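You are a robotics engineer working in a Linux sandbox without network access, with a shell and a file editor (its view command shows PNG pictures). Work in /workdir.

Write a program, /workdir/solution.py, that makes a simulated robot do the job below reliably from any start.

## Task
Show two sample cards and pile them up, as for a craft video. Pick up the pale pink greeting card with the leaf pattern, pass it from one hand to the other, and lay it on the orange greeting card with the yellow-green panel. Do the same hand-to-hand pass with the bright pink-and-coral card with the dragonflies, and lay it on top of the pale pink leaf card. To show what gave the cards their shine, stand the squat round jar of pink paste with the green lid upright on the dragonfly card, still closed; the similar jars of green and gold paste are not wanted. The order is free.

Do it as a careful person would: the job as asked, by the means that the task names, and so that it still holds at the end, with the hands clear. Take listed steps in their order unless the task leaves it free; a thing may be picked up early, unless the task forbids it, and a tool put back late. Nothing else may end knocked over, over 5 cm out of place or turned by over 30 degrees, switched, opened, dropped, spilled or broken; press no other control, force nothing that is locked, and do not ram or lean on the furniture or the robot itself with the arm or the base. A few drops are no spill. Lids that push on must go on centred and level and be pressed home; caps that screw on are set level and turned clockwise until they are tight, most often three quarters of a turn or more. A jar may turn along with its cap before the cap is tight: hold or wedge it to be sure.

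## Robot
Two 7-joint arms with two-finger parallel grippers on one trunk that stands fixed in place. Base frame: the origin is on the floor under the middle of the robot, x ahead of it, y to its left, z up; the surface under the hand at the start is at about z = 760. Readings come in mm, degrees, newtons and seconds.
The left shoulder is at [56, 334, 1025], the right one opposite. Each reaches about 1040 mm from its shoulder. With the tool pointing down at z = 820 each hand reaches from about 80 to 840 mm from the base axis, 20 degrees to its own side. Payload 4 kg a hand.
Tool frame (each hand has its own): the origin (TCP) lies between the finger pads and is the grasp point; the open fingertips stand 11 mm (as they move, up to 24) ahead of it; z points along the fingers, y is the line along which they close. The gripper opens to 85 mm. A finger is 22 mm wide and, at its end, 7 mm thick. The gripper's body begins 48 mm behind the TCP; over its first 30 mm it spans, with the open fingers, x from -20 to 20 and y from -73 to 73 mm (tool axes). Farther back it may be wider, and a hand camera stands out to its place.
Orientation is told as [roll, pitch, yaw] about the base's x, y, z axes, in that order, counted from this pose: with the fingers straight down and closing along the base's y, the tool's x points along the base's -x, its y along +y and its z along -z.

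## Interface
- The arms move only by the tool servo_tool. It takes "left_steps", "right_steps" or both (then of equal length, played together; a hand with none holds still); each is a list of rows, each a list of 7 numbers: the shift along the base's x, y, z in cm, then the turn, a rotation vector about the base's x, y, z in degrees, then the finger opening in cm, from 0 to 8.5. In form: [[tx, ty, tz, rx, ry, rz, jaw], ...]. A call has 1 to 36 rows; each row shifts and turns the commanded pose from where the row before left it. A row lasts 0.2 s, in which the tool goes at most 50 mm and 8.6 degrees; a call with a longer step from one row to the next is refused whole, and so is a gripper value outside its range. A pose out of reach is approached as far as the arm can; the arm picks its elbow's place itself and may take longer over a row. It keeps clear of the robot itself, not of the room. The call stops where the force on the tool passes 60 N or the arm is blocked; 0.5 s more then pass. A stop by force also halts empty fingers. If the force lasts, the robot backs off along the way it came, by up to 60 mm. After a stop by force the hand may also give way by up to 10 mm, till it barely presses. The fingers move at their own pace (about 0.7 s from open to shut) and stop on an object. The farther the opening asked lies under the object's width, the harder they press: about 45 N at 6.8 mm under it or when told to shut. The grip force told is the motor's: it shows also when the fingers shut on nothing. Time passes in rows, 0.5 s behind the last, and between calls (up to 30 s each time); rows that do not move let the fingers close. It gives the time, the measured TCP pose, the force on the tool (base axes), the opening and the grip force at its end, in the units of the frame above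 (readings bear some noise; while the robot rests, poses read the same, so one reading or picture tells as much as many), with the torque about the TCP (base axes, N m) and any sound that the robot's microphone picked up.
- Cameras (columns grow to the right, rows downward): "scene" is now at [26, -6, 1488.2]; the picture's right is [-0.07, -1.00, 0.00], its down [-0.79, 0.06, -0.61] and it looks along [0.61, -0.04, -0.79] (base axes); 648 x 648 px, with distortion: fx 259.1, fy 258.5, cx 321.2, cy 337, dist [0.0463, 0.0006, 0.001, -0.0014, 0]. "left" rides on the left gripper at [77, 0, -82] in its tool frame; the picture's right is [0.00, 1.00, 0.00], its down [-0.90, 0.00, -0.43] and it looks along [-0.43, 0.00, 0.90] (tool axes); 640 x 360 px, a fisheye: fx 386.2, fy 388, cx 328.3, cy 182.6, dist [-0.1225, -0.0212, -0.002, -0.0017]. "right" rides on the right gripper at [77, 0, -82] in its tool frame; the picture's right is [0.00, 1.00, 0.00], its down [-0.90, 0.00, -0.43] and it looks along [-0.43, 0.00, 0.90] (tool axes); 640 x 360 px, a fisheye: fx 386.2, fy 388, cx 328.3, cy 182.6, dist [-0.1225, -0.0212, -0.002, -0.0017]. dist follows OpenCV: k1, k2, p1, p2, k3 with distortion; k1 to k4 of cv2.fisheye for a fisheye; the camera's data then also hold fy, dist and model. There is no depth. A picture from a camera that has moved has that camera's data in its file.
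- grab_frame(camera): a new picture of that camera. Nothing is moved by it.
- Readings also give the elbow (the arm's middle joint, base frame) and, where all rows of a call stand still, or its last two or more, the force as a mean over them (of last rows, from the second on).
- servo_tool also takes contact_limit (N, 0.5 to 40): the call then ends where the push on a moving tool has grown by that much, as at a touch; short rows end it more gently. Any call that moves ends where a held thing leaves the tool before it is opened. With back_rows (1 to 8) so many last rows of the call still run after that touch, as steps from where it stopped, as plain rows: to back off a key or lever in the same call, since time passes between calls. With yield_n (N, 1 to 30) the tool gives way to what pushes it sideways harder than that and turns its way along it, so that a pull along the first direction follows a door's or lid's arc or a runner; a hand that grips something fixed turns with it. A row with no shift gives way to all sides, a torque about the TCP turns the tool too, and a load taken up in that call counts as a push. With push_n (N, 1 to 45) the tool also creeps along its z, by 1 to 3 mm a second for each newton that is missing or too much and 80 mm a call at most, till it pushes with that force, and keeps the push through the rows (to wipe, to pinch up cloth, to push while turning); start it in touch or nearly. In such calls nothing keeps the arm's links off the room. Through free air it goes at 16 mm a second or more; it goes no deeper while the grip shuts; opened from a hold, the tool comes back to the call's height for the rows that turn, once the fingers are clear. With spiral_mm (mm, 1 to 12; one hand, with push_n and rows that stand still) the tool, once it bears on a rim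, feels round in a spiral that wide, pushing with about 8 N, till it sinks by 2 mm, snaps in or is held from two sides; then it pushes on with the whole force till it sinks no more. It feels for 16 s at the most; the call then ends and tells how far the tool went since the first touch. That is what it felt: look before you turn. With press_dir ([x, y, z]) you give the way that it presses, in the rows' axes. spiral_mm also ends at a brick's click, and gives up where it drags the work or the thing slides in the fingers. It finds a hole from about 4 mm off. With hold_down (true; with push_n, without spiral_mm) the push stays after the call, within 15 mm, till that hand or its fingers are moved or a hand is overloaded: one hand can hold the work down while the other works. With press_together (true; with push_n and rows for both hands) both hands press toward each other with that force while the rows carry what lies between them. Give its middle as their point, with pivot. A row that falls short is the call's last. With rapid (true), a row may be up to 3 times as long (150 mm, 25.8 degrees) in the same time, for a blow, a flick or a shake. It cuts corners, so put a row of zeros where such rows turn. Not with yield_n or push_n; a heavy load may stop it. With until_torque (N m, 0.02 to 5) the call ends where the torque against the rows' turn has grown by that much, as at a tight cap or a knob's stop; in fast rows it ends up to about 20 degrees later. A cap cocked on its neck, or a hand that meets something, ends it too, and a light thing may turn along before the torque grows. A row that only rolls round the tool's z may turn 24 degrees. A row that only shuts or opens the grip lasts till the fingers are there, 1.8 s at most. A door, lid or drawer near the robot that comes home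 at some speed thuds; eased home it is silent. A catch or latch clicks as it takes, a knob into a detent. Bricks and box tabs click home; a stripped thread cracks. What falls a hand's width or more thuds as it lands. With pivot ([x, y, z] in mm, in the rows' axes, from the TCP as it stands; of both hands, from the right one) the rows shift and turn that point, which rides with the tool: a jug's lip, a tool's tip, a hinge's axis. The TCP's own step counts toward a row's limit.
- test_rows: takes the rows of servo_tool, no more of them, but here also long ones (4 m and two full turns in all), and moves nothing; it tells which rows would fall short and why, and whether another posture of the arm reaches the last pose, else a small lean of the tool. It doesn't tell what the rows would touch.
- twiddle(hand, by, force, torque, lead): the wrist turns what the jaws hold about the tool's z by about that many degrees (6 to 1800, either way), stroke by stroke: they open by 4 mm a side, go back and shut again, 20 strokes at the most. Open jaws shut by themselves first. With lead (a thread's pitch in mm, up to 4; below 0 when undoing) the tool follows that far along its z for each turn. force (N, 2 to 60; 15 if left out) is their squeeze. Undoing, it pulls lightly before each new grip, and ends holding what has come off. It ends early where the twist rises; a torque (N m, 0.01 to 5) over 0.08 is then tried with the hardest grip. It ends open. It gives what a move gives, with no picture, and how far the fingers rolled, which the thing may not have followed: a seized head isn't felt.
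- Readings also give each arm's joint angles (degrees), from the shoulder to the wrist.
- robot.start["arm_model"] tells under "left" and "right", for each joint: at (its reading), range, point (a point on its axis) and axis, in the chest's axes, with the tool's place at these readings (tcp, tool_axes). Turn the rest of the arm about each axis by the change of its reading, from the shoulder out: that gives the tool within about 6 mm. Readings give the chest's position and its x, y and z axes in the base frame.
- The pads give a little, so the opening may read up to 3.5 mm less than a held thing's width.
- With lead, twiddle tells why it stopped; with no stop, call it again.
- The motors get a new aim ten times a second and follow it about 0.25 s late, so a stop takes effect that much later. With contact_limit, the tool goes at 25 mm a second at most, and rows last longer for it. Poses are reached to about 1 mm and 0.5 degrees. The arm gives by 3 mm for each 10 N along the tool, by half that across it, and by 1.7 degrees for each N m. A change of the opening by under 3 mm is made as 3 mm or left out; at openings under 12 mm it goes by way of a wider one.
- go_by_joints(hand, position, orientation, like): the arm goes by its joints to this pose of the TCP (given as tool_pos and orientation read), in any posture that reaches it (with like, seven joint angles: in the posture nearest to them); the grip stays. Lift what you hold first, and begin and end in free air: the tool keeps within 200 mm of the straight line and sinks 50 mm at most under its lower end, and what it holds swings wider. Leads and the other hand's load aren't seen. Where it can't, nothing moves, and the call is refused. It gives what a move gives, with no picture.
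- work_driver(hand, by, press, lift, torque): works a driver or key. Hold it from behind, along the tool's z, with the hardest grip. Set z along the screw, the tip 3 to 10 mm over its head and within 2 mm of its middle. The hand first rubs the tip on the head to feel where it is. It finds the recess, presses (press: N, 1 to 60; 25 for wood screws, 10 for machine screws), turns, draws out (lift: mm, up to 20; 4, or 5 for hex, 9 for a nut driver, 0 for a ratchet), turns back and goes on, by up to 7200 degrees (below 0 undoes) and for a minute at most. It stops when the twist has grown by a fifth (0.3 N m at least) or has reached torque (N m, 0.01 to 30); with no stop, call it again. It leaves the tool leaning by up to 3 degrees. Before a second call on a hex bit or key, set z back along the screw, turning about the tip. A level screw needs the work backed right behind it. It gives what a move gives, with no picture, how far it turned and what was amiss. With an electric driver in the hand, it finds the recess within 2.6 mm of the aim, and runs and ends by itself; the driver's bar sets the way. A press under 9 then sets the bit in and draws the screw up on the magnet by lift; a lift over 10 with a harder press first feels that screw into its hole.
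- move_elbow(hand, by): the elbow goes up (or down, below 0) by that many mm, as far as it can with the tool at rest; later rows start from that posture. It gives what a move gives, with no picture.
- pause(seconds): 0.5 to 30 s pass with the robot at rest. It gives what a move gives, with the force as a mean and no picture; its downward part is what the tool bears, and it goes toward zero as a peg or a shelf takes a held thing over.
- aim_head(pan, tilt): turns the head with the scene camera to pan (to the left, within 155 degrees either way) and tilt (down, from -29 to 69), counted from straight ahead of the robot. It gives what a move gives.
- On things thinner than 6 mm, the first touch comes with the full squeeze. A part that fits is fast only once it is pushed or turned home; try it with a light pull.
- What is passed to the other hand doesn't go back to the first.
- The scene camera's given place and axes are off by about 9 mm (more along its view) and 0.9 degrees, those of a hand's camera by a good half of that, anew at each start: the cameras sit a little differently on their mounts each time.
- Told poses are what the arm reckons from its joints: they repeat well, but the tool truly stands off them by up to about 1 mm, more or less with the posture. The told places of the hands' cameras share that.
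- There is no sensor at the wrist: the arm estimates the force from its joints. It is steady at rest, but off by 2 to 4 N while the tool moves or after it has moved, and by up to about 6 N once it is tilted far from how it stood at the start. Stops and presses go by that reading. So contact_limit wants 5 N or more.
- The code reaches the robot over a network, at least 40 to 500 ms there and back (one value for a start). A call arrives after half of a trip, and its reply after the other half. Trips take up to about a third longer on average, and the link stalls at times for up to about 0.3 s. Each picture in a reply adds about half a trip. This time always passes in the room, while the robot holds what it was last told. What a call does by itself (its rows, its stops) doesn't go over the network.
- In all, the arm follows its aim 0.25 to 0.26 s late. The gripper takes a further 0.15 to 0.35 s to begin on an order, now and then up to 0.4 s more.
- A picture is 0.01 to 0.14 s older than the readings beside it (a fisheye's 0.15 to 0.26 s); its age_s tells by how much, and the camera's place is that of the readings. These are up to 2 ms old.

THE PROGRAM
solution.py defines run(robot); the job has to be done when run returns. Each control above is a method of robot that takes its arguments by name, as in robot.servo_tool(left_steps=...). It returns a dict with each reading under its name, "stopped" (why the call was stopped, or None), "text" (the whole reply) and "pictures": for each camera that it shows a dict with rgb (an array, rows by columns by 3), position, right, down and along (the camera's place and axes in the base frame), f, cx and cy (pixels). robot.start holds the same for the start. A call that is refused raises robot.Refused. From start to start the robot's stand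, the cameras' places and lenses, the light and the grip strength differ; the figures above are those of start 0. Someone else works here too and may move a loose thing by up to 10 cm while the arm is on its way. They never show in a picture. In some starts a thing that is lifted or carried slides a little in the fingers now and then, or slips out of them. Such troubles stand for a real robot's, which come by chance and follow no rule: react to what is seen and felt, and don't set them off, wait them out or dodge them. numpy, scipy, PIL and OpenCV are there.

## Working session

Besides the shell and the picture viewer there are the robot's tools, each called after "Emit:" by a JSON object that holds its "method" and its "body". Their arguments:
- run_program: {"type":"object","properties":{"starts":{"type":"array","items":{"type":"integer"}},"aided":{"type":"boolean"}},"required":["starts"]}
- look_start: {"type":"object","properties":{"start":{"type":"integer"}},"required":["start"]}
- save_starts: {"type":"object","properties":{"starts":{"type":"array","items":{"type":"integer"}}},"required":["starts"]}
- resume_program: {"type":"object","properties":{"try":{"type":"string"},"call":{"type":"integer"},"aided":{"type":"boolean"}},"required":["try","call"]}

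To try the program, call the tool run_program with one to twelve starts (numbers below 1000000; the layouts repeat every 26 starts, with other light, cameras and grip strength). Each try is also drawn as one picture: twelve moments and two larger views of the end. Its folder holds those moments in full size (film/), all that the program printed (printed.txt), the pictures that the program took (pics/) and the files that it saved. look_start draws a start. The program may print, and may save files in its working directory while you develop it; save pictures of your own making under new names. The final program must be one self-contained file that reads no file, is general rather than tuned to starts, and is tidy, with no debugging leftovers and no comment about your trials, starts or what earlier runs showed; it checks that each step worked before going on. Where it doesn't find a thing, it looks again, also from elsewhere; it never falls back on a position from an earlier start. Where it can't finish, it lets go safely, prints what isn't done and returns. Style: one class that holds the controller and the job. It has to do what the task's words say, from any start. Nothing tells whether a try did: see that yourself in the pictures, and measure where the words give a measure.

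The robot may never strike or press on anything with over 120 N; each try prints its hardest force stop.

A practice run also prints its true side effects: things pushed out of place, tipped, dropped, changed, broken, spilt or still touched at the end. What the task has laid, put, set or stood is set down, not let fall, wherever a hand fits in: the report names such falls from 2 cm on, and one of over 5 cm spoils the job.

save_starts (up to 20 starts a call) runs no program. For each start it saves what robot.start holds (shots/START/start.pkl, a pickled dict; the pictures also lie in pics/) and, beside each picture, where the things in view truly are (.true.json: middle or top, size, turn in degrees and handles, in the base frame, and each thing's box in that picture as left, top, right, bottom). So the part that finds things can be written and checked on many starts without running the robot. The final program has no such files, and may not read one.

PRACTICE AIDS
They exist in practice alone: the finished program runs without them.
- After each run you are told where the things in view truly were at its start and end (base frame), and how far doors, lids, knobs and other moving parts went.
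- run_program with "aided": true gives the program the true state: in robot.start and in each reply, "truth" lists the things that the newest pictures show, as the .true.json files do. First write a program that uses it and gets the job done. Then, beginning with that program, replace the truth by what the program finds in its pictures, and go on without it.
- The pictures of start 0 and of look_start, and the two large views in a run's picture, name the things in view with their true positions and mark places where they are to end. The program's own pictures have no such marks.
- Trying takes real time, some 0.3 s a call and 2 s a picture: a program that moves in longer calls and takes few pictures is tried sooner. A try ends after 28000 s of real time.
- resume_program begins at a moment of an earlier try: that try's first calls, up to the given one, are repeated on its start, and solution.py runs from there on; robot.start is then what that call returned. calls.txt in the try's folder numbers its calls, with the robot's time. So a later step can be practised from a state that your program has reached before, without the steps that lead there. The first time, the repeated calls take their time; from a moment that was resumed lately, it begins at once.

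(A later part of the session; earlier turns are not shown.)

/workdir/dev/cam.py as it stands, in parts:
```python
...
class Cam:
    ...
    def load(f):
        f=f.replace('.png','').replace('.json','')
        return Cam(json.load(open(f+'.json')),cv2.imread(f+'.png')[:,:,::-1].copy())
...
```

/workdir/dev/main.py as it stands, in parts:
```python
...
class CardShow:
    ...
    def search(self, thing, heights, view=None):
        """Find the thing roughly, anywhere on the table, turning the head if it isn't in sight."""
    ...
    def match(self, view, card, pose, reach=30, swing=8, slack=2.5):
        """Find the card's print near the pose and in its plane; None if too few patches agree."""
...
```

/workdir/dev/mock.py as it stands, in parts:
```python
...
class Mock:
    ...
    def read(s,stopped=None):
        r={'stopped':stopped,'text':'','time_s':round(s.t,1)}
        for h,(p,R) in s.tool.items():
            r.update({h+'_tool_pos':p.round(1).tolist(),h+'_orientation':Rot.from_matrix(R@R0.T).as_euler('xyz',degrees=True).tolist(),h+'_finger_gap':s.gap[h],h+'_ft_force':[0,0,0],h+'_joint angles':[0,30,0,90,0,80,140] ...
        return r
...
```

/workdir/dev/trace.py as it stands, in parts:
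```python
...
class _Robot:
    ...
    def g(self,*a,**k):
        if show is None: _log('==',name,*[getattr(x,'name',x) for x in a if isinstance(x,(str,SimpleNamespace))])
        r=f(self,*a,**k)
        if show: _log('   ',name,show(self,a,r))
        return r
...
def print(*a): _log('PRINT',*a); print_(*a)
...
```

Emit:
{"method": "run_program", "body": {"starts": [10,16,17,18,19,20,21,22], "aided": true}}

```text
start 10: the program ran to its end; ended at 151 s after 90 calls; force stops 0; side effects: none; picture: runs/012_start10/film.png
truly, at the start (base frame, mm): pale pink greeting card middle [450.0, -150.0, 857.0], turned -90.0 degrees; orange greeting card middle [727.0, 12.0, 767.0], turned -111.0 degrees; dragonfly greeting card middle [483.0, 82.0, 847.0], turned -90.0 degrees; pink mousse jar middle [857.0, -109.0, 784.0], turned -88.0 degrees; pale pink greeting card front middle [450.0, -150.0, 859.0], turned to -0.0 degrees (shut 0.0, open 178.0); gift box middle [480.0, -150.0, 808.0], turned -90.0 degrees; yellow blending tool middle [610.0, -255.0, 796.0], turned -90.0 degrees; dragonfly greeting card front middle [483.0, 82.0, 849.0], turned to -0.0 degrees (shut 0.0, open 178.0); coral dye pad lid middle [656.0, -144.0, 778.0], turned -66.0 degrees; pink dye pad lid middle [639.0, -107.0, 778.0], turned -66.0 degrees; pink blending tool middle [680.0, -255.0, 796.0], turned -90.0 degrees; coral dye ink pad middle [656.0, -144.0, 773.0], turned -66.0 degrees; pink dye ink pad middle [639.0, -107.0, 773.0], turned -66.0 degrees; wooden stamp middle [585.0, -355.0, 772.0], turned -82.0 degrees; wooden card rack middle [480.0, 100.0, 803.0], turned -90.0 degrees; wooden stamp middle [650.0, -340.0, 772.0], turned -96.0 degrees
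truly, at the end (base frame, mm): orange greeting card middle [727.0, 12.0, 767.0], turned -111.0 degrees; dragonfly greeting card middle [722.0, 29.0, 772.0], turned -111.0 degrees; pink mousse jar middle [714.0, 28.0, 792.0], turned -88.0 degrees; pink blending tool middle [680.0, -255.0, 796.0], turned -90.0 degrees; yellow blending tool middle [610.0, -255.0, 796.0], turned -90.0 degrees; coral dye pad lid middle [656.0, -144.0, 778.0], turned -66.0 degrees; yellow pigment pad lid middle [769.0, -118.0, 815.0], turned -119.0 degrees; white blending tool middle [750.0, -252.0, 796.0], turned -90.0 degrees; pink dye pad lid middle [639.0, -107.0, 778.0], turned -66.0 degrees; yellow pigment ink pad middle [769.0, -118.0, 809.0], turned -119.0 degrees; pink dye ink pad middle [639.0, -107.0, 773.0], turned -66.0 degrees; red pigment pad lid middle [770.0, -116.0, 797.0], turned -114.0 degrees; red pigment ink pad middle [770.0, -116.0, 791.0], turned -114.0 degrees; green pigment pad lid middle [768.0, -113.0, 779.0], turned -112.0 degrees; wooden stamp middle [650.0, -340.0, 772.0], turned -96.0 degrees; green pigment ink pad middle [768.0, -113.0, 773.0], turned -112.0 degrees
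truly, parts that move: pale pink greeting card front turns from 0 (shut) to 178 (open) degrees: -0 at the start, -0 to -0 on the way, -0 at the end; dragonfly greeting card front turns from 0 (shut) to 178 (open) degrees: -0 at the start, -0 to -0 on the way, -0 at the end; leaf folder flap turns from 0 (shut) to 178 (open) degrees: -0 at the start, -0 to -0 on the way, -0 at the end; orange card flap turns from 0 (shut) to 178 (open) degrees: -0 at the start, -0 to -0 on the way, -0 at the end; flower folder flap turns from 0 (shut) to 178 (open) degrees: -0 at the start, -0 to -0 on the way, -0 at the end

start 16: the program ran to its end; ended at 180 s after 90 calls; force stops 0; side effects: none; picture: runs/012_start16/film.png
truly, at the start (base frame, mm): pale pink greeting card middle [450.0, -100.0, 857.0], turned -90.0 degrees; orange greeting card middle [727.0, 62.0, 767.0], turned -111.0 degrees; dragonfly greeting card middle [483.0, 132.0, 847.0], turned -90.0 degrees; pink mousse jar middle [857.0, -59.0, 784.0], turned -88.0 degrees; pale pink greeting card front middle [450.0, -100.0, 859.0], turned to -0.0 degrees (shut 0.0, open 178.0); dragonfly greeting card front middle [483.0, 132.0, 849.0], turned to -0.0 degrees (shut 0.0, open 178.0); wooden card rack middle [480.0, 150.0, 803.0], turned -90.0 degrees; gift box middle [480.0, -100.0, 808.0], turned -90.0 degrees; yellow blending tool middle [610.0, -205.0, 796.0], turned -90.0 degrees; wooden stamp middle [585.0, -305.0, 772.0], turned -82.0 degrees; pink blending tool middle [680.0, -205.0, 796.0], turned -90.0 degrees; coral dye pad lid middle [656.0, -94.0, 778.0], turned -66.0 degrees; pink dye pad lid middle [639.0, -57.0, 778.0], turned -66.0 degrees; pink dye ink pad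 middle [639.0, -57.0, 773.0], turned -66.0 degrees; wooden stamp middle [650.0, -290.0, 772.0], turned -96.0 degrees; orange card flap middle [685.0, 75.0, 768.0], turned to -0.0 degrees (shut 0.0, open 178.0)
truly, at the end (base frame, mm): orange greeting card middle [727.0, 62.0, 767.0], turned -111.0 degrees; dragonfly greeting card middle [725.0, 86.0, 772.0], turned -110.0 degrees; pink mousse jar middle [723.0, 84.0, 792.0], turned -88.0 degrees; pink blending tool middle [680.0, -205.0, 796.0], turned -90.0 degrees; yellow blending tool middle [610.0, -205.0, 796.0], turned -90.0 degrees; white blending tool middle [750.0, -202.0, 796.0], turned -90.0 degrees; coral dye pad lid middle [656.0, -94.0, 778.0], turned -66.0 degrees; wooden stamp middle [650.0, -290.0, 772.0], turned -96.0 degrees; wooden card rack middle [480.0, 150.0, 803.0], turned -90.0 degrees; coral dye ink pad middle [656.0, -94.0, 773.0], turned -66.0 degrees; yellow pigment pad lid middle [769.0, -68.0, 815.0], turned -119.0 degrees; wooden stamp middle [585.0, -305.0, 772.0], turned -82.0 degrees; punch lever middle [799.0, -290.0, 807.0], turned to -0.0 degrees (shut 0.0, open 15.0); yellow pigment ink pad middle [769.0, -68.0, 809.0], turned -119.0 degrees; pink dye pad lid middle [639.0, -57.0, 778.0], turned -66.0 degrees; pink dye ink pad middle [639.0, -57.0, 773.0], turned -66.0 degrees
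truly, parts that move: pale pink greeting card front turns from 0 (shut) to 178 (open) degrees: -0 at the start, -0 to -0 on the way, -0 at the end; dragonfly greeting card front turns from 0 (shut) to 178 (open) degrees: -0 at the start, -0 to -0 on the way, -0 at the end; orange card flap turns from 0 (shut) to 178 (open) degrees: -0 at the start, -0 to -0 on the way, -0 at the end; leaf folder flap turns from 0 (shut) to 178 (open) degrees: -0 at the start, -0 to -0 on the way, -0 at the end; flower folder flap turns from 0 (shut) to 178 (open) degrees: -0 at the start, -0 to -0 on the way, -0 at the end; punch lever turns from 0 (shut) to 15 (open) degrees: -0 at the start, -0 to -0 on the way, -0 at the end

start 17: the program ran to its end; ended at 172 s after 90 calls; force stops 0; side effects: none; picture: runs/012_start17/film.png
truly, at the start (base frame, mm): pale pink greeting card middle [450.0, -100.0, 857.0], turned -90.0 degrees; orange greeting card middle [727.0, 62.0, 767.0], turned -111.0 degrees; dragonfly greeting card middle [483.0, 133.0, 847.0], turned -90.0 degrees; pink mousse jar middle [857.0, -59.0, 784.0], turned -88.0 degrees; dragonfly greeting card front middle [483.0, 133.0, 849.0], turned to -0.0 degrees (shut 0.0, open 178.0); pale pink greeting card front middle [450.0, -100.0, 859.0], turned to -0.0 degrees (shut 0.0, open 178.0); wooden card rack middle [480.0, 150.0, 803.0], turned -90.0 degrees; gift box middle [480.0, -100.0, 808.0], turned -90.0 degrees; yellow blending tool middle [610.0, -205.0, 796.0], turned -90.0 degrees; wooden stamp middle [585.0, -305.0, 772.0], turned -82.0 degrees; pink blending tool middle [680.0, -205.0, 796.0], turned -90.0 degrees; coral dye pad lid middle [656.0, -94.0, 778.0],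 turned -66.0 degrees; pink dye pad lid middle [639.0, -57.0, 778.0], turned -66.0 degrees; wooden stamp middle [650.0, -290.0, 772.0], turned -96.0 degrees; pink dye ink pad middle [639.0, -57.0, 773.0], turned -66.0 degrees; orange card flap middle [685.0, 75.0, 768.0], turned to -0.0 degrees (shut 0.0, open 178.0)
truly, at the end (base frame, mm): orange greeting card middle [727.0, 62.0, 767.0], turned -111.0 degrees; dragonfly greeting card middle [723.0, 86.0, 772.0], turned -111.0 degrees; pink mousse jar middle [724.0, 86.0, 792.0], turned -88.0 degrees; pink blending tool middle [680.0, -205.0, 796.0], turned -90.0 degrees; yellow blending tool middle [610.0, -205.0, 796.0], turned -90.0 degrees; white blending tool middle [750.0, -202.0, 796.0], turned -90.0 degrees; coral dye pad lid middle [656.0, -94.0, 778.0], turned -66.0 degrees; wooden stamp middle [650.0, -290.0, 772.0], turned -96.0 degrees; wooden card rack middle [480.0, 150.0, 803.0], turned -90.0 degrees; coral dye ink pad middle [656.0, -94.0, 773.0], turned -66.0 degrees; yellow pigment pad lid middle [770.0, -68.0, 815.0], turned -119.0 degrees; wooden stamp middle [585.0, -305.0, 772.0], turned -82.0 degrees; punch lever middle [799.0, -290.0, 807.0], turned to -0.0 degrees (shut 0.0, open 15.0); yellow pigment ink pad middle [770.0, -68.0, 809.0], turned -119.0 degrees; pink dye pad lid middle [639.0, -57.0, 778.0], turned -66.0 degrees; pink dye ink pad middle [639.0, -57.0, 773.0], turned -66.0 degrees
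truly, parts that move: dragonfly greeting card front turns from 0 (shut) to 178 (open) degrees: -0 at the start, -0 to -0 on the way, -0 at the end; pale pink greeting card front turns from 0 (shut) to 178 (open) degrees: -0 at the start, -0 to -0 on the way, -0 at the end; orange card flap turns from 0 (shut) to 178 (open) degrees: -0 at the start, -0 to -0 on the way, -0 at the end; leaf folder flap turns from 0 (shut) to 178 (open) degrees: -0 at the start, -0 to -0 on the way, -0 at the end; flower folder flap turns from 0 (shut) to 178 (open) degrees: -0 at the start, -0 to -0 on the way, -0 at the end; punch lever turns from 0 (shut) to 15 (open) degrees: -0 at the start, -0 to -0 on the way, -0 at the end

start 18: the program ran to its end; ended at 165 s after 90 calls; force stops 0; side effects: none; picture: runs/012_start18/film.png
truly, at the start (base frame, mm): pale pink greeting card middle [450.0, -100.0, 857.0], turned -90.0 degrees; orange greeting card middle [727.0, 62.0, 767.0], turned -111.0 degrees; dragonfly greeting card middle [483.0, 132.0, 847.0], turned -90.0 degrees; pink mousse jar middle [857.0, -59.0, 784.0], turned -88.0 degrees; dragonfly greeting card front middle [483.0, 132.0, 849.0], turned to -0.0 degrees (shut 0.0, open 178.0); pale pink greeting card front middle [450.0, -100.0, 859.0], turned to -0.0 degrees (shut 0.0, open 178.0); wooden card rack middle [480.0, 150.0, 803.0], turned -90.0 degrees; gift box middle [480.0, -100.0, 808.0], turned -90.0 degrees; leaf folder flap middle [707.0, 389.0, 769.0], turned to -0.0 degrees (shut 0.0, open 178.0); leaf embossing folder middle [707.0, 389.0, 767.0], turned -59.0 degrees; flower folder flap middle [739.0, 354.0, 774.0], turned to -0.0 degrees (shut 0.0, open 178.0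); flower embossing folder middle [739.0, 354.0, 772.0], turned -68.0 degrees; yellow blending tool middle [610.0, -205.0, 796.0], turned -90.0 degrees; wooden stamp middle [585.0, -305.0, 772.0], turned -82.0 degrees; orange card flap middle [685.0, 75.0, 768.0], turned to -0.0 degrees (shut 0.0, open 178.0); leaf folder sleeve middle [734.0, 405.0, 768.0], turned -59.0 degrees
truly, at the end (base frame, mm): pale pink greeting card middle [722.0, 69.0, 769.0], turned -110.0 degrees; orange greeting card middle [727.0, 62.0, 767.0], turned -111.0 degrees; dragonfly greeting card middle [723.0, 87.0, 772.0], turned -111.0 degrees; pink mousse jar middle [723.0, 89.0, 792.0], turned -88.0 degrees; pink blending tool middle [680.0, -205.0, 796.0], turned -90.0 degrees; yellow blending tool middle [610.0, -205.0, 796.0], turned -90.0 degrees; white blending tool middle [750.0, -202.0, 796.0], turned -90.0 degrees; coral dye pad lid middle [656.0, -94.0, 778.0], turned -66.0 degrees; wooden stamp middle [650.0, -290.0, 772.0], turned -96.0 degrees; wooden card rack middle [480.0, 150.0, 803.0], turned -90.0 degrees; coral dye ink pad middle [656.0, -94.0, 773.0], turned -66.0 degrees; yellow pigment pad lid middle [769.0, -68.0, 815.0], turned -119.0 degrees; wooden stamp middle [585.0, -305.0, 772.0], turned -82.0 degrees; punch lever middle [799.0, -290.0, 807.0], turned to -0.0 degrees (shut 0.0, open 15.0); yellow pigment ink pad middle [769.0, -68.0, 809.0], turned -119.0 degrees; pink dye pad lid middle [639.0, -57.0, 778.0], turned -66.0 degrees
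truly, parts that move: dragonfly greeting card front turns from 0 (shut) to 178 (open) degrees: -0 at the start, -0 to -0 on the way, -0 at the end; pale pink greeting card front turns from 0 (shut) to 178 (open) degrees: -0 at the start, -0 to -0 on the way, -0 at the end; leaf folder flap turns from 0 (shut) to 178 (open) degrees: -0 at the start, -0 to -0 on the way, -0 at the end; flower folder flap turns from 0 (shut) to 178 (open) degrees: -0 at the start, -0 to -0 on the way, -0 at the end; orange card flap turns from 0 (shut) to 178 (open) degrees: -0 at the start, -0 to -0 on the way, -0 at the end; punch lever turns from 0 (shut) to 15 (open) degrees: -0 at the start, -0 to -0 on the way, -0 at the end

start 19: the program ran to its end; ended at 164 s after 90 calls; force stops 0; side effects: none; picture: runs/012_start19/film.png
truly, at the start (base frame, mm): pale pink greeting card middle [450.0, -100.0, 857.0], turned -90.0 degrees; orange greeting card middle [727.0, 62.0, 767.0], turned -111.0 degrees; dragonfly greeting card middle [483.0, 133.0, 847.0], turned -90.0 degrees; pink mousse jar middle [857.0, -59.0, 784.0], turned -88.0 degrees; dragonfly greeting card front middle [483.0, 133.0, 849.0], turned to -0.0 degrees (shut 0.0, open 178.0); pale pink greeting card front middle [450.0, -100.0, 859.0], turned to -0.0 degrees (shut 0.0, open 178.0); wooden card rack middle [480.0, 150.0, 803.0], turned -90.0 degrees; gift box middle [480.0, -100.0, 808.0], turned -90.0 degrees; yellow blending tool middle [610.0, -205.0, 796.0], turned -90.0 degrees; leaf folder flap middle [707.0, 389.0, 769.0], turned to -0.0 degrees (shut 0.0, open 178.0); leaf embossing folder middle [707.0, 389.0, 767.0], turned -59.0 degrees; flower folder flap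 middle [739.0, 354.0, 774.0], turned to -0.0 degrees (shut 0.0, open 178.0); flower embossing folder middle [739.0, 354.0, 772.0], turned -68.0 degrees; orange card flap middle [685.0, 75.0, 768.0], turned to -0.0 degrees (shut 0.0, open 178.0); wooden stamp middle [585.0, -305.0, 772.0], turned -82.0 degrees; pink dye pad lid middle [639.0, -57.0, 778.0], turned -66.0 degrees
truly, at the end (base frame, mm): orange greeting card middle [727.0, 62.0, 767.0], turned -111.0 degrees; dragonfly greeting card middle [724.0, 85.0, 772.0], turned -110.0 degrees; pink mousse jar middle [724.0, 86.0, 792.0], turned -88.0 degrees; pink blending tool middle [680.0, -205.0, 796.0], turned -90.0 degrees; yellow blending tool middle [610.0, -205.0, 796.0], turned -90.0 degrees; white blending tool middle [750.0, -202.0, 796.0], turned -90.0 degrees; wooden stamp middle [650.0, -290.0, 772.0], turned -96.0 degrees; coral dye pad lid middle [656.0, -94.0, 778.0], turned -66.0 degrees; wooden card rack middle [480.0, 150.0, 803.0], turned -90.0 degrees; coral dye ink pad middle [656.0, -94.0, 773.0], turned -66.0 degrees; yellow pigment pad lid middle [770.0, -68.0, 815.0], turned -119.0 degrees; wooden stamp middle [585.0, -305.0, 772.0], turned -82.0 degrees; punch lever middle [799.0, -290.0, 807.0], turned to -0.0 degrees (shut 0.0, open 15.0); yellow pigment ink pad middle [770.0, -68.0, 809.0], turned -119.0 degrees; pink dye pad lid middle [639.0, -57.0, 778.0], turned -66.0 degrees; pink dye ink pad middle [639.0, -57.0, 773.0], turned -66.0 degrees
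truly, parts that move: dragonfly greeting card front turns from 0 (shut) to 178 (open) degrees: -0 at the start, -0 to -0 on the way, -0 at the end; pale pink greeting card front turns from 0 (shut) to 178 (open) degrees: -0 at the start, -0 to -0 on the way, -0 at the end; leaf folder flap turns from 0 (shut) to 178 (open) degrees: -0 at the start, -0 to -0 on the way, -0 at the end; flower folder flap turns from 0 (shut) to 178 (open) degrees: -0 at the start, -0 to -0 on the way, -0 at the end; orange card flap turns from 0 (shut) to 178 (open) degrees: -0 at the start, -0 to -0 on the way, -0 at the end; punch lever turns from 0 (shut) to 15 (open) degrees: -0 at the start, -0 to -0 on the way, -0 at the end

start 20: the program ran to its end; ended at 160 s after 90 calls; force stops 0; side effects: none; picture: runs/012_start20/film.png
truly, at the start (base frame, mm): pale pink greeting card middle [450.0, -100.0, 857.0], turned -90.0 degrees; orange greeting card middle [727.0, 62.0, 767.0], turned -111.0 degrees; dragonfly greeting card middle [483.0, 133.0, 847.0], turned -90.0 degrees; pink mousse jar middle [857.0, -59.0, 784.0], turned -88.0 degrees; pale pink greeting card front middle [450.0, -100.0, 859.0], turned to -0.0 degrees (shut 0.0, open 178.0); dragonfly greeting card front middle [483.0, 133.0, 849.0], turned to -0.0 degrees (shut 0.0, open 178.0); wooden card rack middle [480.0, 150.0, 803.0], turned -90.0 degrees; gift box middle [480.0, -100.0, 808.0], turned -90.0 degrees; yellow blending tool middle [610.0, -205.0, 796.0], turned -90.0 degrees; pink dye pad lid middle [639.0, -57.0, 778.0], turned -66.0 degrees; coral dye pad lid middle [656.0, -94.0, 778.0], turned -66.0 degrees; pink dye ink pad middle [639.0, -57.0, 773.0],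 turned -66.0 degrees; coral dye ink pad middle [656.0, -94.0, 773.0], turned -66.0 degrees; wooden stamp middle [585.0, -305.0, 772.0], turned -82.0 degrees; pink blending tool middle [680.0, -205.0, 796.0], turned -90.0 degrees; wooden stamp middle [650.0, -290.0, 772.0], turned -96.0 degrees
truly, at the end (base frame, mm): orange greeting card middle [727.0, 62.0, 767.0], turned -111.0 degrees; dragonfly greeting card middle [723.0, 86.0, 772.0], turned -110.0 degrees; pink mousse jar middle [722.0, 89.0, 792.0], turned -88.0 degrees; pink blending tool middle [680.0, -205.0, 796.0], turned -90.0 degrees; yellow blending tool middle [610.0, -205.0, 796.0], turned -90.0 degrees; white blending tool middle [750.0, -202.0, 796.0], turned -90.0 degrees; coral dye pad lid middle [656.0, -94.0, 778.0], turned -66.0 degrees; wooden stamp middle [650.0, -290.0, 772.0], turned -96.0 degrees; wooden card rack middle [480.0, 150.0, 803.0], turned -90.0 degrees; coral dye ink pad middle [656.0, -94.0, 773.0], turned -66.0 degrees; yellow pigment pad lid middle [770.0, -68.0, 815.0], turned -119.0 degrees; wooden stamp middle [585.0, -305.0, 772.0], turned -82.0 degrees; punch lever middle [799.0, -290.0, 807.0], turned to -0.0 degrees (shut 0.0, open 15.0); yellow pigment ink pad middle [770.0, -68.0, 809.0], turned -119.0 degrees; pink dye pad lid middle [639.0, -57.0, 778.0], turned -66.0 degrees; pink dye ink pad middle [639.0, -57.0, 773.0], turned -66.0 degrees
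truly, parts that move: pale pink greeting card front turns from 0 (shut) to 178 (open) degrees: -0 at the start, -0 to -0 on the way, -0 at the end; dragonfly greeting card front turns from 0 (shut) to 178 (open) degrees: -0 at the start, -0 to -0 on the way, -0 at the end; leaf folder flap turns from 0 (shut) to 178 (open) degrees: -0 at the start, -0 to -0 on the way, -0 at the end; flower folder flap turns from 0 (shut) to 178 (open) degrees: -0 at the start, -0 to -0 on the way, -0 at the end; orange card flap turns from 0 (shut) to 178 (open) degrees: -0 at the start, -0 to -0 on the way, -0 at the end; punch lever turns from 0 (shut) to 15 (open) degrees: -0 at the start, -0 to -0 on the way, -0 at the end

start 21: the program ran to its end; ended at 157 s after 90 calls; force stops 0; side effects: none; picture: runs/012_start21/film.png
truly, at the start (base frame, mm): pale pink greeting card middle [450.0, -100.0, 857.0], turned -90.0 degrees; orange greeting card middle [727.0, 62.0, 767.0], turned -111.0 degrees; dragonfly greeting card middle [483.0, 132.0, 847.0], turned -90.0 degrees; pale pink greeting card front middle [450.0, -100.0, 859.0], turned to -0.0 degrees (shut 0.0, open 178.0); dragonfly greeting card front middle [483.0, 132.0, 849.0], turned to -0.0 degrees (shut 0.0, open 178.0); gift box middle [480.0, -100.0, 808.0], turned -90.0 degrees; wooden card rack middle [480.0, 150.0, 803.0], turned -90.0 degrees; yellow blending tool middle [610.0, -205.0, 796.0], turned -90.0 degrees; pink dye pad lid middle [639.0, -57.0, 778.0], turned -66.0 degrees; coral dye pad lid middle [656.0, -94.0, 778.0], turned -66.0 degrees; pink dye ink pad middle [639.0, -57.0, 773.0], turned -66.0 degrees; coral dye ink pad middle [656.0, -94.0, 773.0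], turned -66.0 degrees; wooden stamp middle [585.0, -305.0, 772.0], turned -82.0 degrees; pink blending tool middle [680.0, -205.0, 796.0], turned -90.0 degrees; orange card flap middle [685.0, 75.0, 768.0], turned to -0.0 degrees (shut 0.0, open 178.0); glass craft mat middle [745.0, 147.0, 763.0], turned -90.0 degrees
truly, at the end (base frame, mm): orange greeting card middle [727.0, 62.0, 767.0], turned -111.0 degrees; dragonfly greeting card middle [723.0, 83.0, 772.0], turned -109.0 degrees; pink mousse jar middle [719.0, 84.0, 792.0], turned -88.0 degrees; pink blending tool middle [680.0, -205.0, 796.0], turned -90.0 degrees; yellow blending tool middle [610.0, -205.0, 796.0], turned -90.0 degrees; white blending tool middle [750.0, -202.0, 796.0], turned -90.0 degrees; wooden stamp middle [650.0, -290.0, 772.0], turned -96.0 degrees; coral dye pad lid middle [656.0, -94.0, 778.0], turned -66.0 degrees; wooden card rack middle [480.0, 150.0, 803.0], turned -90.0 degrees; coral dye ink pad middle [656.0, -94.0, 773.0], turned -66.0 degrees; yellow pigment pad lid middle [769.0, -68.0, 815.0], turned -119.0 degrees; wooden stamp middle [585.0, -305.0, 772.0], turned -82.0 degrees; punch lever middle [799.0, -290.0, 807.0], turned to -0.0 degrees (shut 0.0, open 15.0); yellow pigment ink pad middle [769.0, -68.0, 809.0], turned -119.0 degrees; pink dye pad lid middle [639.0, -57.0, 778.0], turned -66.0 degrees; pink dye ink pad middle [639.0, -57.0, 773.0], turned -66.0 degrees
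truly, parts that move: pale pink greeting card front turns from 0 (shut) to 178 (open) degrees: -0 at the start, -0 to -0 on the way, -0 at the end; dragonfly greeting card front turns from 0 (shut) to 178 (open) degrees: -0 at the start, -0 to -0 on the way, -0 at the end; orange card flap turns from 0 (shut) to 178 (open) degrees: -0 at the start, -0 to -0 on the way, -0 at the end; leaf folder flap turns from 0 (shut) to 178 (open) degrees: -0 at the start, -0 to -0 on the way, -0 at the end; flower folder flap turns from 0 (shut) to 178 (open) degrees: -0 at the start, -0 to -0 on the way, -0 at the end; punch lever turns from 0 (shut) to 15 (open) degrees: -0 at the start, -0 to -0 on the way, -0 at the end

start 22: the program ran to its end; ended at 168 s after 90 calls; force stops 0; side effects: none; picture: runs/012_start22/film.png
truly, at the start (base frame, mm): pale pink greeting card middle [450.0, -100.0, 857.0], turned -90.0 degrees; orange greeting card middle [727.0, 62.0, 767.0], turned -111.0 degrees; dragonfly greeting card middle [483.0, 133.0, 847.0], turned -90.0 degrees; pink mousse jar middle [857.0, -59.0, 784.0], turned -88.0 degrees; dragonfly greeting card front middle [483.0, 133.0, 849.0], turned to -0.0 degrees (shut 0.0, open 178.0); pale pink greeting card front middle [450.0, -100.0, 859.0], turned to -0.0 degrees (shut 0.0, open 178.0); wooden card rack middle [480.0, 150.0, 803.0], turned -90.0 degrees; gift box middle [480.0, -100.0, 808.0], turned -90.0 degrees; orange card flap middle [685.0, 75.0, 768.0], turned to -0.0 degrees (shut 0.0, open 178.0); yellow blending tool middle [610.0, -205.0, 796.0], turned -90.0 degrees; glass craft mat middle [745.0, 147.0, 763.0], turned -90.0 degrees; wooden stamp middle [585.0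, -305.0, 772.0], turned -82.0 degrees; pink dye pad lid middle [639.0, -57.0, 778.0], turned -66.0 degrees; pink dye ink pad middle [639.0, -57.0, 773.0], turned -66.0 degrees; coral dye pad lid middle [656.0, -94.0, 778.0], turned -66.0 degrees; pink blending tool middle [680.0, -205.0, 796.0], turned -90.0 degrees
truly, at the end (base frame, mm): pale pink greeting card middle [723.0, 70.0, 769.0], turned -109.0 degrees; orange greeting card middle [727.0, 62.0, 767.0], turned -111.0 degrees; dragonfly greeting card middle [722.0, 89.0, 772.0], turned -111.0 degrees; pink mousse jar middle [721.0, 89.0, 792.0], turned -88.0 degrees; pink blending tool middle [680.0, -205.0, 796.0], turned -90.0 degrees; yellow blending tool middle [610.0, -205.0, 796.0], turned -90.0 degrees; white blending tool middle [750.0, -202.0, 796.0], turned -90.0 degrees; coral dye pad lid middle [656.0, -94.0, 778.0], turned -66.0 degrees; wooden stamp middle [650.0, -290.0, 772.0], turned -96.0 degrees; wooden card rack middle [480.0, 150.0, 803.0], turned -90.0 degrees; coral dye ink pad middle [656.0, -94.0, 773.0], turned -66.0 degrees; yellow pigment pad lid middle [770.0, -68.0, 815.0], turned -119.0 degrees; wooden stamp middle [585.0, -305.0, 772.0], turned -82.0 degrees; punch lever middle [799.0, -290.0, 807.0], turned to -0.0 degrees (shut 0.0, open 15.0); yellow pigment ink pad middle [770.0, -68.0, 809.0], turned -119.0 degrees; pink dye pad lid middle [639.0, -57.0, 778.0], turned -66.0 degrees
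truly, parts that move: dragonfly greeting card front turns from 0 (shut) to 178 (open) degrees: -0 at the start, -0 to -0 on the way, -0 at the end; pale pink greeting card front turns from 0 (shut) to 178 (open) degrees: -0 at the start, -0 to -0 on the way, -0 at the end; orange card flap turns from 0 (shut) to 178 (open) degrees: -0 at the start, -0 to -0 on the way, -0 at the end; leaf folder flap turns from 0 (shut) to 178 (open) degrees: -0 at the start, -0 to -0 on the way, -0 at the end; flower folder flap turns from 0 (shut) to 178 (open) degrees: -0 at the start, -0 to -0 on the way, -0 at the end; punch lever turns from 0 (shut) to 15 (open) degrees: -0 at the start, -0 to -0 on the way, -0 at the end
```

```bash
cd /workdir/runs; grep -h -E "NOTE|PRINT|CRASH|None" 012_*/log.txt | cut -c1-220 | sort | uniq -c | head -30; echo; sed -n '/== stand_jar/,$p' 012_start10/log.txt | cut -c1-230
```

```text
== stand_jar dragonfly card
#77 servo 128.0 R[650,-201,1000] g84.6 F3 q[4,30,-15,80,12,51,-11] 
== take_jar right
#78 test every row is in reach
#79 servo 129.8 R[785,-125,929] g84.6 F4 q[12,46,-10,70,17,32,-16] 
#80 pic right P[722, 17, 770]y-20t1 O[727, 12, 767]y-21t0 D[722, 29, 772]y-20t1 J[857, -109, 784]y2t0
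    spot jar of pink paste 0.85 (856.5 -110.5 805.5 y0.0)
#81 servo 131.3 R[829,-115,851] g84.6 F3 q[12,57,-9,62,20,29,-18] 
#82 pic right P[722, 17, 770]y-20t1 O[727, 12, 767]y-21t0 D[722, 29, 772]y-20t1 J[857, -109, 784]y2t0
    spot jar of pink paste 0.84 (855.8 -110.6 805.5 y0.0)
#83 servo 134.4 R[855,-110,801] g84.6 F3 q[12,64,-9,55,20,28,-17] 
#84 servo 136.0 R[855,-110,801] g68.6 F3 q[12,64,-9,55,20,28,-17] 
#85 servo 141.2 R[721,27,840] g68.6 F3 q[35,52,4,74,21,23,-39] 
#86 servo 144.4 R[720,29,810] g68.6 F4 q[36,55,6,75,21,20,-40] STOP stopped in row 14 (right hand): the force on the tool changed by as much as was asked; the commanded pose now lies on the row's line, as far along as the tool got
#87 servo 146.2 R[720,28,809] g85.0 F5 q[36,55,6,75,21,20,-40] 
#88 servo 148.7 R[649,12,995] g85.0 F3 q[38,33,3,80,19,37,-36] 
#89 pic right P[722, 18, 769]y-20t0 O[727, 12, 767]y-21t0 D[722, 29, 772]y-20t0 J[716, 29, 792]y2t0
    spot jar of pink paste 0.82 (716.8 27.8 813.3 y0.0)
#90 servo 150.8 R[650,-201,1001] g85.0 F3 q[9,29,-6,80,6,51,-7] 
```

View /workdir/runs/012_start10/film.png

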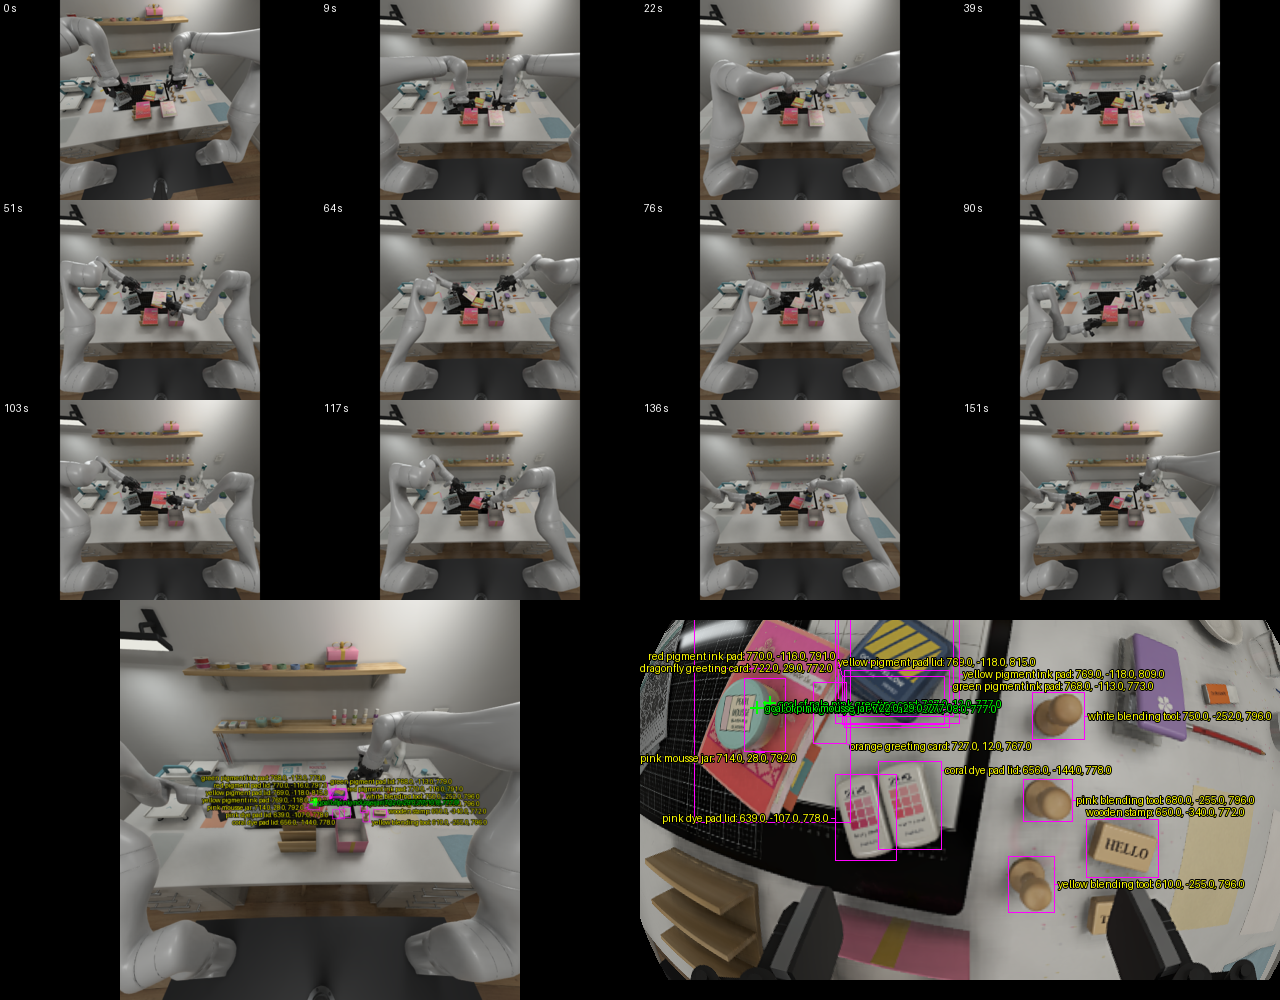

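```bash
cd /workdir/runs; for d in 012_*; do echo $d; grep -E "^#(86|87|89) " $d/log.txt | cut -c1-130; done; ls 012_start10 012_start10/film; cat 012_start10/printed.txt | head
```

```text
012_start10
#86 servo 144.4 R[720,29,810] g68.6 F4 q[36,55,6,75,21,20,-40] STOP stopped in row 14 (right hand): the force on the tool changed 
#87 servo 146.2 R[720,28,809] g85.0 F5 q[36,55,6,75,21,20,-40] 
#89 pic right P[722, 18, 769]y-20t0 O[727, 12, 767]y-21t0 D[722, 29, 772]y-20t0 J[716, 29, 792]y2t0
012_start16
#86 servo 172.2 R[725,85,808] g68.5 F1 q[39,59,5,65,23,27,-44] STOP stopped in row 14 (right hand): the force on the tool changed 
#87 servo 174.0 R[724,85,808] g85.1 F2 q[40,59,5,65,23,26,-44] 
#89 pic right P[723, 68, 769]y-19t1 O[727, 62, 767]y-21t0 D[725, 86, 772]y-20t1 J[723, 84, 792]y2t1
012_start17
#86 servo 164.7 R[724,86,810] g68.2 F0 q[40,59,5,64,23,27,-44] STOP stopped in row 15 (right hand): the force on the tool changed 
#87 servo 166.5 R[724,86,810] g85.0 F2 q[40,59,5,65,23,27,-44] 
#89 pic right O[727, 62, 767]y-21t0 D[723, 86, 772]y-21t0 J[724, 86, 792]y2t0
012_start18
#86 servo 158.3 R[723,88,810] g68.4 F3 q[35,60,-7,65,42,30,-56] STOP stopped in row 15 (right hand): the force on the tool changed
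#87 servo 159.9 R[723,88,809] g85.3 F2 q[35,60,-7,65,42,30,-57] 
#89 pic right P[722, 69, 769]y-20t0 O[727, 62, 767]y-21t0 D[723, 87, 772]y-21t0 J[723, 89, 792]y2t0
012_start19
#86 servo 156.4 R[724,86,810] g68.4 F2 q[40,59,6,64,21,27,-43] STOP stopped in row 13 (right hand): the force on the tool changed 
#87 servo 158.1 R[724,86,810] g85.2 F2 q[40,59,6,64,21,27,-43] 
#89 pic right P[724, 70, 769]y-20t0 O[727, 62, 767]y-21t0 D[724, 85, 772]y-20t0 J[724, 86, 792]y2t0
012_start20
#86 servo 153.2 R[723,89,810] g68.4 F3 q[40,59,6,64,21,27,-43] STOP stopped in row 13 (right hand): the force on the tool changed 
#87 servo 154.9 R[722,88,810] g85.1 F3 q[40,59,6,65,21,27,-44] 
#89 pic right O[727, 62, 767]y-21t0 D[723, 86, 772]y-20t0 J[722, 89, 792]y2t0
012_start21
#86 servo 149.7 R[722,85,808] g68.5 F3 q[40,59,6,66,21,26,-43] STOP stopped in row 15 (right hand): the force on the tool changed 
#87 servo 151.5 R[722,85,807] g85.3 F1 q[40,59,7,66,21,26,-43] 
#89 pic right P[724, 68, 769]y-19t0 O[727, 62, 767]y-21t0 D[723, 83, 772]y-19t0 J[719, 84, 792]y2t0
012_start22
#86 servo 161.3 R[720,89,810] g68.7 F2 q[39,59,2,65,28,28,-48] STOP stopped in row 13 (right hand): the force on the tool changed 
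#87 servo 163.0 R[720,89,810] g85.3 F1 q[39,59,2,65,28,28,-48] 
#89 pic right P[723, 70, 769]y-19t0 O[727, 62, 767]y-21t0 D[722, 89, 772]y-21t0 J[721, 89, 792]y2t0
012_start10:
calls.txt
film
film.png
log.txt
pics
printed.txt
solution.py

012_start10/film:
00_0s.png
01_9s.png
02_22s.png
03_39s.png
04_51s.png
05_64s.png
06_76s.png
07_90s.png
08_103s.png
09_117s.png
10_136s.png
11_151s.png
```

```bash
cd /workdir/runs; sed -n '/== pick_up pale/,/== stand_jar/p' 012_start16/log.txt | cut -c1-200 | sed 's/ O\[[^]]*\]y-21t0//; s/ J\[[^]]*\]y2t0//'
```

```text
== pick_up pale pink card right
#23 servo 47.6 L[424,50,1010] g85.1 F3 q[34,23,30,102,-53,75,-138] R[342,-245,857] g33.3 F1 q[-34,74,16,130,-64,94,-63] 
#24 pic left P[450, -100, 857]y0t0 D[483, 132, 847]y0t0
    match pale pink card () guess (449.8 -100.8 858.2 y0.0) -> (449.7 -99.6 858.2 y0.1) n19
#25 servo 50.6 R[371,-149,858] g33.3 F2 q[-23,76,5,135,-81,91,-59] 
#26 pic left P[450, -100, 857]y0t0 D[483, 132, 847]y0t0
    match pale pink card () guess (449.7 -99.6 858.2 y0.1) -> (449.7 -99.6 858.2 y0.0) n19
#27 servo 53.1 R[371,-149,858] g2.6 F1 q[-23,76,5,135,-81,91,-59] 
== hand_over pale pink card orange card
#28 servo 55.9 L[594,160,1059] g32.6 F2 q[6,43,28,66,-64,103,-141] R[371,-150,897] g2.6 F3 q[-23,69,6,139,-80,91,-62] 
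#29 servo 59.1 R[537,-42,949] g2.6 F3 q[-4,56,-5,122,-111,85,-91] 
#30 pic left P[620, 0, 948]y-5t0 D[483, 132, 847]y0t0
    match pale pink card () guess (619.9 0.4 950.6 y-4.9) -> (619.9 2.6 950.7 y-4.7) n13
#31 servo 61.9 L[573,141,950] g32.6 F2 q[-4,58,15,106,-97,101,-108] 
#32 servo 64.0 L[595,63,950] g32.6 F4 q[3,58,11,104,-105,95,-110] 
#33 servo 66.0 L[595,64,949] g2.6 F3 q[3,58,11,104,-105,95,-110] 
#34 servo 67.8 R[537,-43,949] g33.3 F4 q[-4,56,-5,122,-111,85,-90] 
#35 servo 70.8 R[595,-160,1059] g33.3 F2 q[-2,42,11,66,-56,96,-145] 
== lay pale pink card orange card
#36 servo 74.0 L[738,201,919] g2.6 F2 q[-2,66,28,48,-80,95,-140] 
#37 servo 76.0 R[662,-60,993] g33.3 F3 q[17,47,18,55,-47,81,-163] 
#38 pic right P[749, 144, 883]y-20t35 D[483, 132, 847]y0t0
    match orange card () guess (726.0 64.0 767.2 y-20.0) -> (726.8 63.6 767.2 y-20.5) n13
#39 servo 78.1 L[715,135,910] g2.6 F2 q[5,62,27,59,-80,89,-135] 
#40 pic right P[726, 77, 874]y-21t35 D[483, 132, 847]y0t0
    match pale pink card () guess (725.7 78.6 877.1 y-20.6) -> (724.8 75.8 875.0 y-20.8) n13
#41 servo 80.4 L[716,138,858] g2.6 F2 q[5,67,27,59,-82,87,-132] 
#42 pic right P[727, 80, 822]y-21t35 D[483, 132, 847]y0t0
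    match pale pink card () guess (725.9 79.1 822.7 y-20.4) -> (726.2 79.1 822.8 y-20.3) n15
#43 servo 82.8 L[710,119,843] g2.6 F1 q[7,67,26,62,-83,85,-129] 
#44 servo 84.8 L[710,119,843] g33.3 F1 q[7,67,26,62,-83,85,-129] 
#45 servo 87.0 L[713,128,806] g33.3 F2 q[10,66,29,65,-80,78,-126] 
#46 servo 89.2 L[722,152,811] g33.3 F2 q[8,68,31,62,-80,81,-127] 
#47 servo 91.9 L[540,280,990] g33.3 F3 q[-11,45,29,98,-73,102,-107] 
#48 pic right P[723, 68, 770]y-19t1 D[483, 132, 847]y0t0
    match pale pink card () guess (723.3 71.3 769.8 y-20.5) -> (722.9 67.4 769.8 y-19.9) n18
#49 servo 95.7 R[540,-281,989] g33.3 F2 q[-22,43,10,97,-67,92,-111] 
== pick_up dragonfly card left
#50 servo 98.8 L[368,279,848] g33.3 F1 q[-37,73,14,122,-63,96,-72] R[456,-18,1002] g33.3 F2 q[21,26,8,94,-47,68,-147] 
#51 pic right P[723, 68, 770]y-19t1 D[483, 132, 847]y0t0
    match dragonfly card () guess (481.6 132.9 848.8 y0.0) -> (481.9 133.1 848.8 y0.4) n13
#52 servo 101.7 L[397,185,847] g33.3 F3 q[-27,74,5,128,-78,90,-67] 
#53 pic right P[723, 68, 770]y-19t1 D[483, 132, 847]y0t0
    match dragonfly card () guess (481.9 133.1 848.8 y0.4) -> (481.9 133.1 848.8 y0.5) n13
#54 servo 104.3 L[397,185,848] g2.9 F3 q[-27,74,5,128,-78,90,-67] 
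== hand_over dragonfly card pale pink card
#55 servo 107.8 L[397,185,887] g2.9 F2 q[-27,68,6,131,-77,91,-70] R[594,-160,1059] g33.3 F1 q[-3,42,10,66,-55,96,-145] 
#56 servo 111.0 L[540,59,948] g2.9 F2 q[-8,57,-5,111,-96,84,-101] 
#57 pic right P[723, 68, 770]y-19t1 D[621, -1, 949]y-5t0
    match dragonfly card () guess (619.9 -0.4 949.8 y-4.7) -> (619.9 -0.8 949.8 y-4.6) n11
#58 servo 113.7 R[575,-139,947] g33.3 F1 q[-16,58,-3,105,-89,88,-107] 
#59 servo 115.9 R[595,-61,949] g33.3 F3 q[-9,59,-7,103,-97,81,-108] 
#60 servo 117.7 R[595,-61,949] g2.9 F3 q[-9,59,-7,103,-97,81,-108] 
#61 servo 119.7 L[540,59,949] g32.6 F2 q[-8,57,-4,111,-96,85,-102] 
#62 servo 122.4 L[594,161,1058] g32.6 F3 q[-2,42,10,66,-55,96,-145] 
== lay dragonfly card pale pink card
#63 servo 124.8 R[655,-44,926] g2.9 F3 q[9,40,0,102,-97,39,-131] 
#64 servo 126.3 L[658,202,995] g32.6 F1 q[3,46,17,58,-45,87,-152] 
#65 pic left P[723, 68, 770]y-19t1 D[691, -4, 889]y-21t35
    match pale pink card () guess (722.9 67.4 769.8 y-19.9) -> (722.6 67.5 769.8 y-18.9) n13
#66 servo 129.0 R[692,59,915] g2.9 F3 q[18,47,0,88,-94,32,-142] 
#67 pic left P[723, 68, 770]y-19t1 D[728, 100, 878]y-20t35
    match dragonfly card () guess (727.8 101.6 880.5 y-18.7) -> (726.6 102.6 880.1 y-19.5) n9
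#68 servo 131.4 R[694,58,861] g2.9 F2 q[17,53,-2,88,-101,33,-132] 
#69 pic left P[723, 68, 770]y-19t1 D[729, 99, 824]y-18t35
    match dragonfly card () guess (728.2 101.7 826.2 y-19.0) -> (728.0 101.9 826.1 y-18.7) n12
#70 servo 133.7 R[687,39,848] g2.9 F3 q[15,53,-2,91,-105,35,-126] 
#71 servo 135.7 R[687,39,848] g32.6 F3 q[16,53,-2,91,-104,35,-126] 
#72 servo 137.9 R[685,30,809] g32.6 F2 q[20,54,2,88,-92,28,-140] 
#73 servo 140.1 R[676,6,812] g32.6 F1 q[17,52,1,91,-93,29,-136] 
#74 servo 143.4 R[540,-280,990] g32.6 F2 q[-26,42,4,97,-64,88,-112] 
#75 pic left P[723, 68, 769]y-19t1 D[725, 85, 772]y-20t1
    match dragonfly card () guess (717.6 71.3 772.4 y-18.9) -> (724.6 85.4 772.4 y-19.9) n13
#76 servo 146.1 L[540,280,990] g32.6 F2 q[-23,43,9,97,-66,91,-111] 
== stand_jar dragonfly card
```

```bash
cd /workdir/runs; python3 - <<'E'
import re,glob,json,numpy as np
for f in sorted(glob.glob('01[12]_*/log.txt')):
    L=open(f).read().split('\n'); out=[]
    for i,l in enumerate(L):
        m=re.match(r'#(30|40|42|57|67|69) pic',l)
        if m:
            k='P' if int(m[1])<50 else 'D'
            t=re.search(k+r'\[(.*?)\]y(-?\d+)',l); g=re.search(r'guess \((\S+) (\S+) (\S+) y(\S+)\)',L[i+1])
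            if t: out.append('%s:%d,%d,%d,%d'%(m[1],*(np.array(t[1].split(',')+[t[2]],float)-np.array(g.groups(),float)).round()))
    print(f[4:11],*out)
T=json.load(open('/workdir/shots/16/pics/000_scene.true.json')) if glob.glob('/workdir/shots/16/pics/000_scene.true.json') else None
seen={}
for f in glob.glob('/workdir/shots/16/pics/*.true.json')+glob.glob('/workdir/shots/17/pics/*.true.json')+glob.glob('/workdir/shots/18/pics/*.true.json'):
    T=json.load(open(f)); T=T if isinstance(T,list) else T.get('things',T)
    for t in T:
        if 'pad' in t['name'] or 'mousse' in t['name'] or 'jar' in t['name']: seen[t['name']]=t
for n,t in seen.items(): print(n,t['centre'],t.get('size'),t['yaw'])
E
```

```text
start13 30:0,-1,-2,0 40:0,0,-3,0 42:0,2,-2,0 57:1,0,-2,0 67:0,0,-2,-1 69:2,-2,-1,0
start15 30:-1,1,-3,0 40:0,-1,-3,-1 42:2,2,0,0 57:1,0,-2,-1 67:1,-1,-2,0 69:0,-2,0,1
start25
start10 30:1,-1,-3,-1 40:1,0,-3,-1 42:-2,-2,-5,-4 57:0,-1,-2,0 67:0,-1,-3,-1 69:3,-2,-4,0
start16 30:0,0,-3,0 40:0,-2,-3,0 42:1,1,-1,-1 57:1,-1,-1,0 67:0,-2,-2,-1 69:1,-3,-2,1
start17 30:0,0,-2,0 40:1,1,-3,0 42:1,2,-2,0 57:1,1,-3,0 67:0,0,-3,-1 69:0,-1,-2,1
start18 30:0,0,-2,0 40:1,0,-4,0 42:1,2,-2,0 57:1,0,-2,0 67:1,-1,-2,0 69:1,-2,-2,0
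start19 30:-1,0,-2,0 40:0,0,-3,0 42:0,1,-2,0 57:0,-1,-2,0 67:0,-1,-2,0 69:1,-2,-2,0
start20 30:-1,0,-2,0 40:0,-1,-3,1 42:1,1,-1,0 57:1,-1,-2,-1 67:0,0,-2,-1 69:1,-2,-1,0
start21 30:1,-2,-2,0 40:0,-3,-3,0 42:0,0,-1,0 57:1,-2,-1,-1 67:1,-2,-2,-2 69:1,-3,-2,0
start22 30:0,0,-1,1 40:1,0,-3,1 42:2,2,-2,1 57:1,0,-3,-1 67:0,0,-2,0 69:0,5,-4,3
pink mousse jar [857.0, -59.0, 784.0] [66.0, 66.0, 36.0] -88.0
coral dye pad lid [656.0, -94.0, 778.0] [39.0, 68.0, 12.0] -66.0
pink dye pad lid [639.0, -57.0, 778.0] [39.0, 68.0, 12.0] -66.0
pink dye ink pad [639.0, -57.0, 773.0] [39.0, 67.0, 13.0] -66.0
```

```bash
cd /workdir; python3 - <<'E'
import json,glob
out={}
pads={}
for s in range(40):
    pos=None
    for f in glob.glob(f'shots/{s}/pics/*.true.json'):
        T=json.load(open(f)); T=T if isinstance(T,list) else T.get('things',T)
        for t in T:
            if t['name']=='orange greeting card': pos=tuple(round(x) for x in t['centre'][:2])
            if 'pigment' in t['name'] or 'jar' in t['name']: pads.setdefault((t['name']),{})[s]=(t['centre'],t['size'],t['yaw'])
    out.setdefault(pos,[]).append(s)
print(out)
for n,v in pads.items(): s=min(v); print(n,s,v[s])
E
grep -n "735\|def " dev/kin.py | head -20; ls runs
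```

```text
{(777, 112): [0, 3, 6, 9, 12, 26, 29, 32, 35, 38], (727, 12): [1, 4, 7, 10, 13, 27, 30, 33, 36, 39], (727, 62): [2, 5, 8, 11, 14, 15, 16, 17, 18, 19, 20, 21, 22, 23, 24, 25, 28, 31, 34, 37]}
pink mousse jar 1 ([857.0, -109.0, 784.0], [66.0, 66.0, 36.0], -88.0)
5:def rot(a,t):
8:    def __init__(s,h):
12:    def fk(s,q):
18:    def ik(s,p,R,q,it=60):
29:    def margin(s,q): return np.minimum(q-s.rng[:,0],s.rng[:,1]-q).min()
30:    def sols(s,p,R,n=30,seed=0):
003_start3
004_start3
005_start3
006_start0
006_start1
006_start2
007_start0
007_start1
007_start2
007_start4
008_start10
008_start11
008_start12
008_start5
008_start6
008_start7
008_start8
008_start9
009_start25
010_start13
010_start14
010_start25
011_start13
011_start15
011_start25
012_start10
012_start16
012_start17
012_start18
012_start19
012_start20
012_start21
012_start22
```

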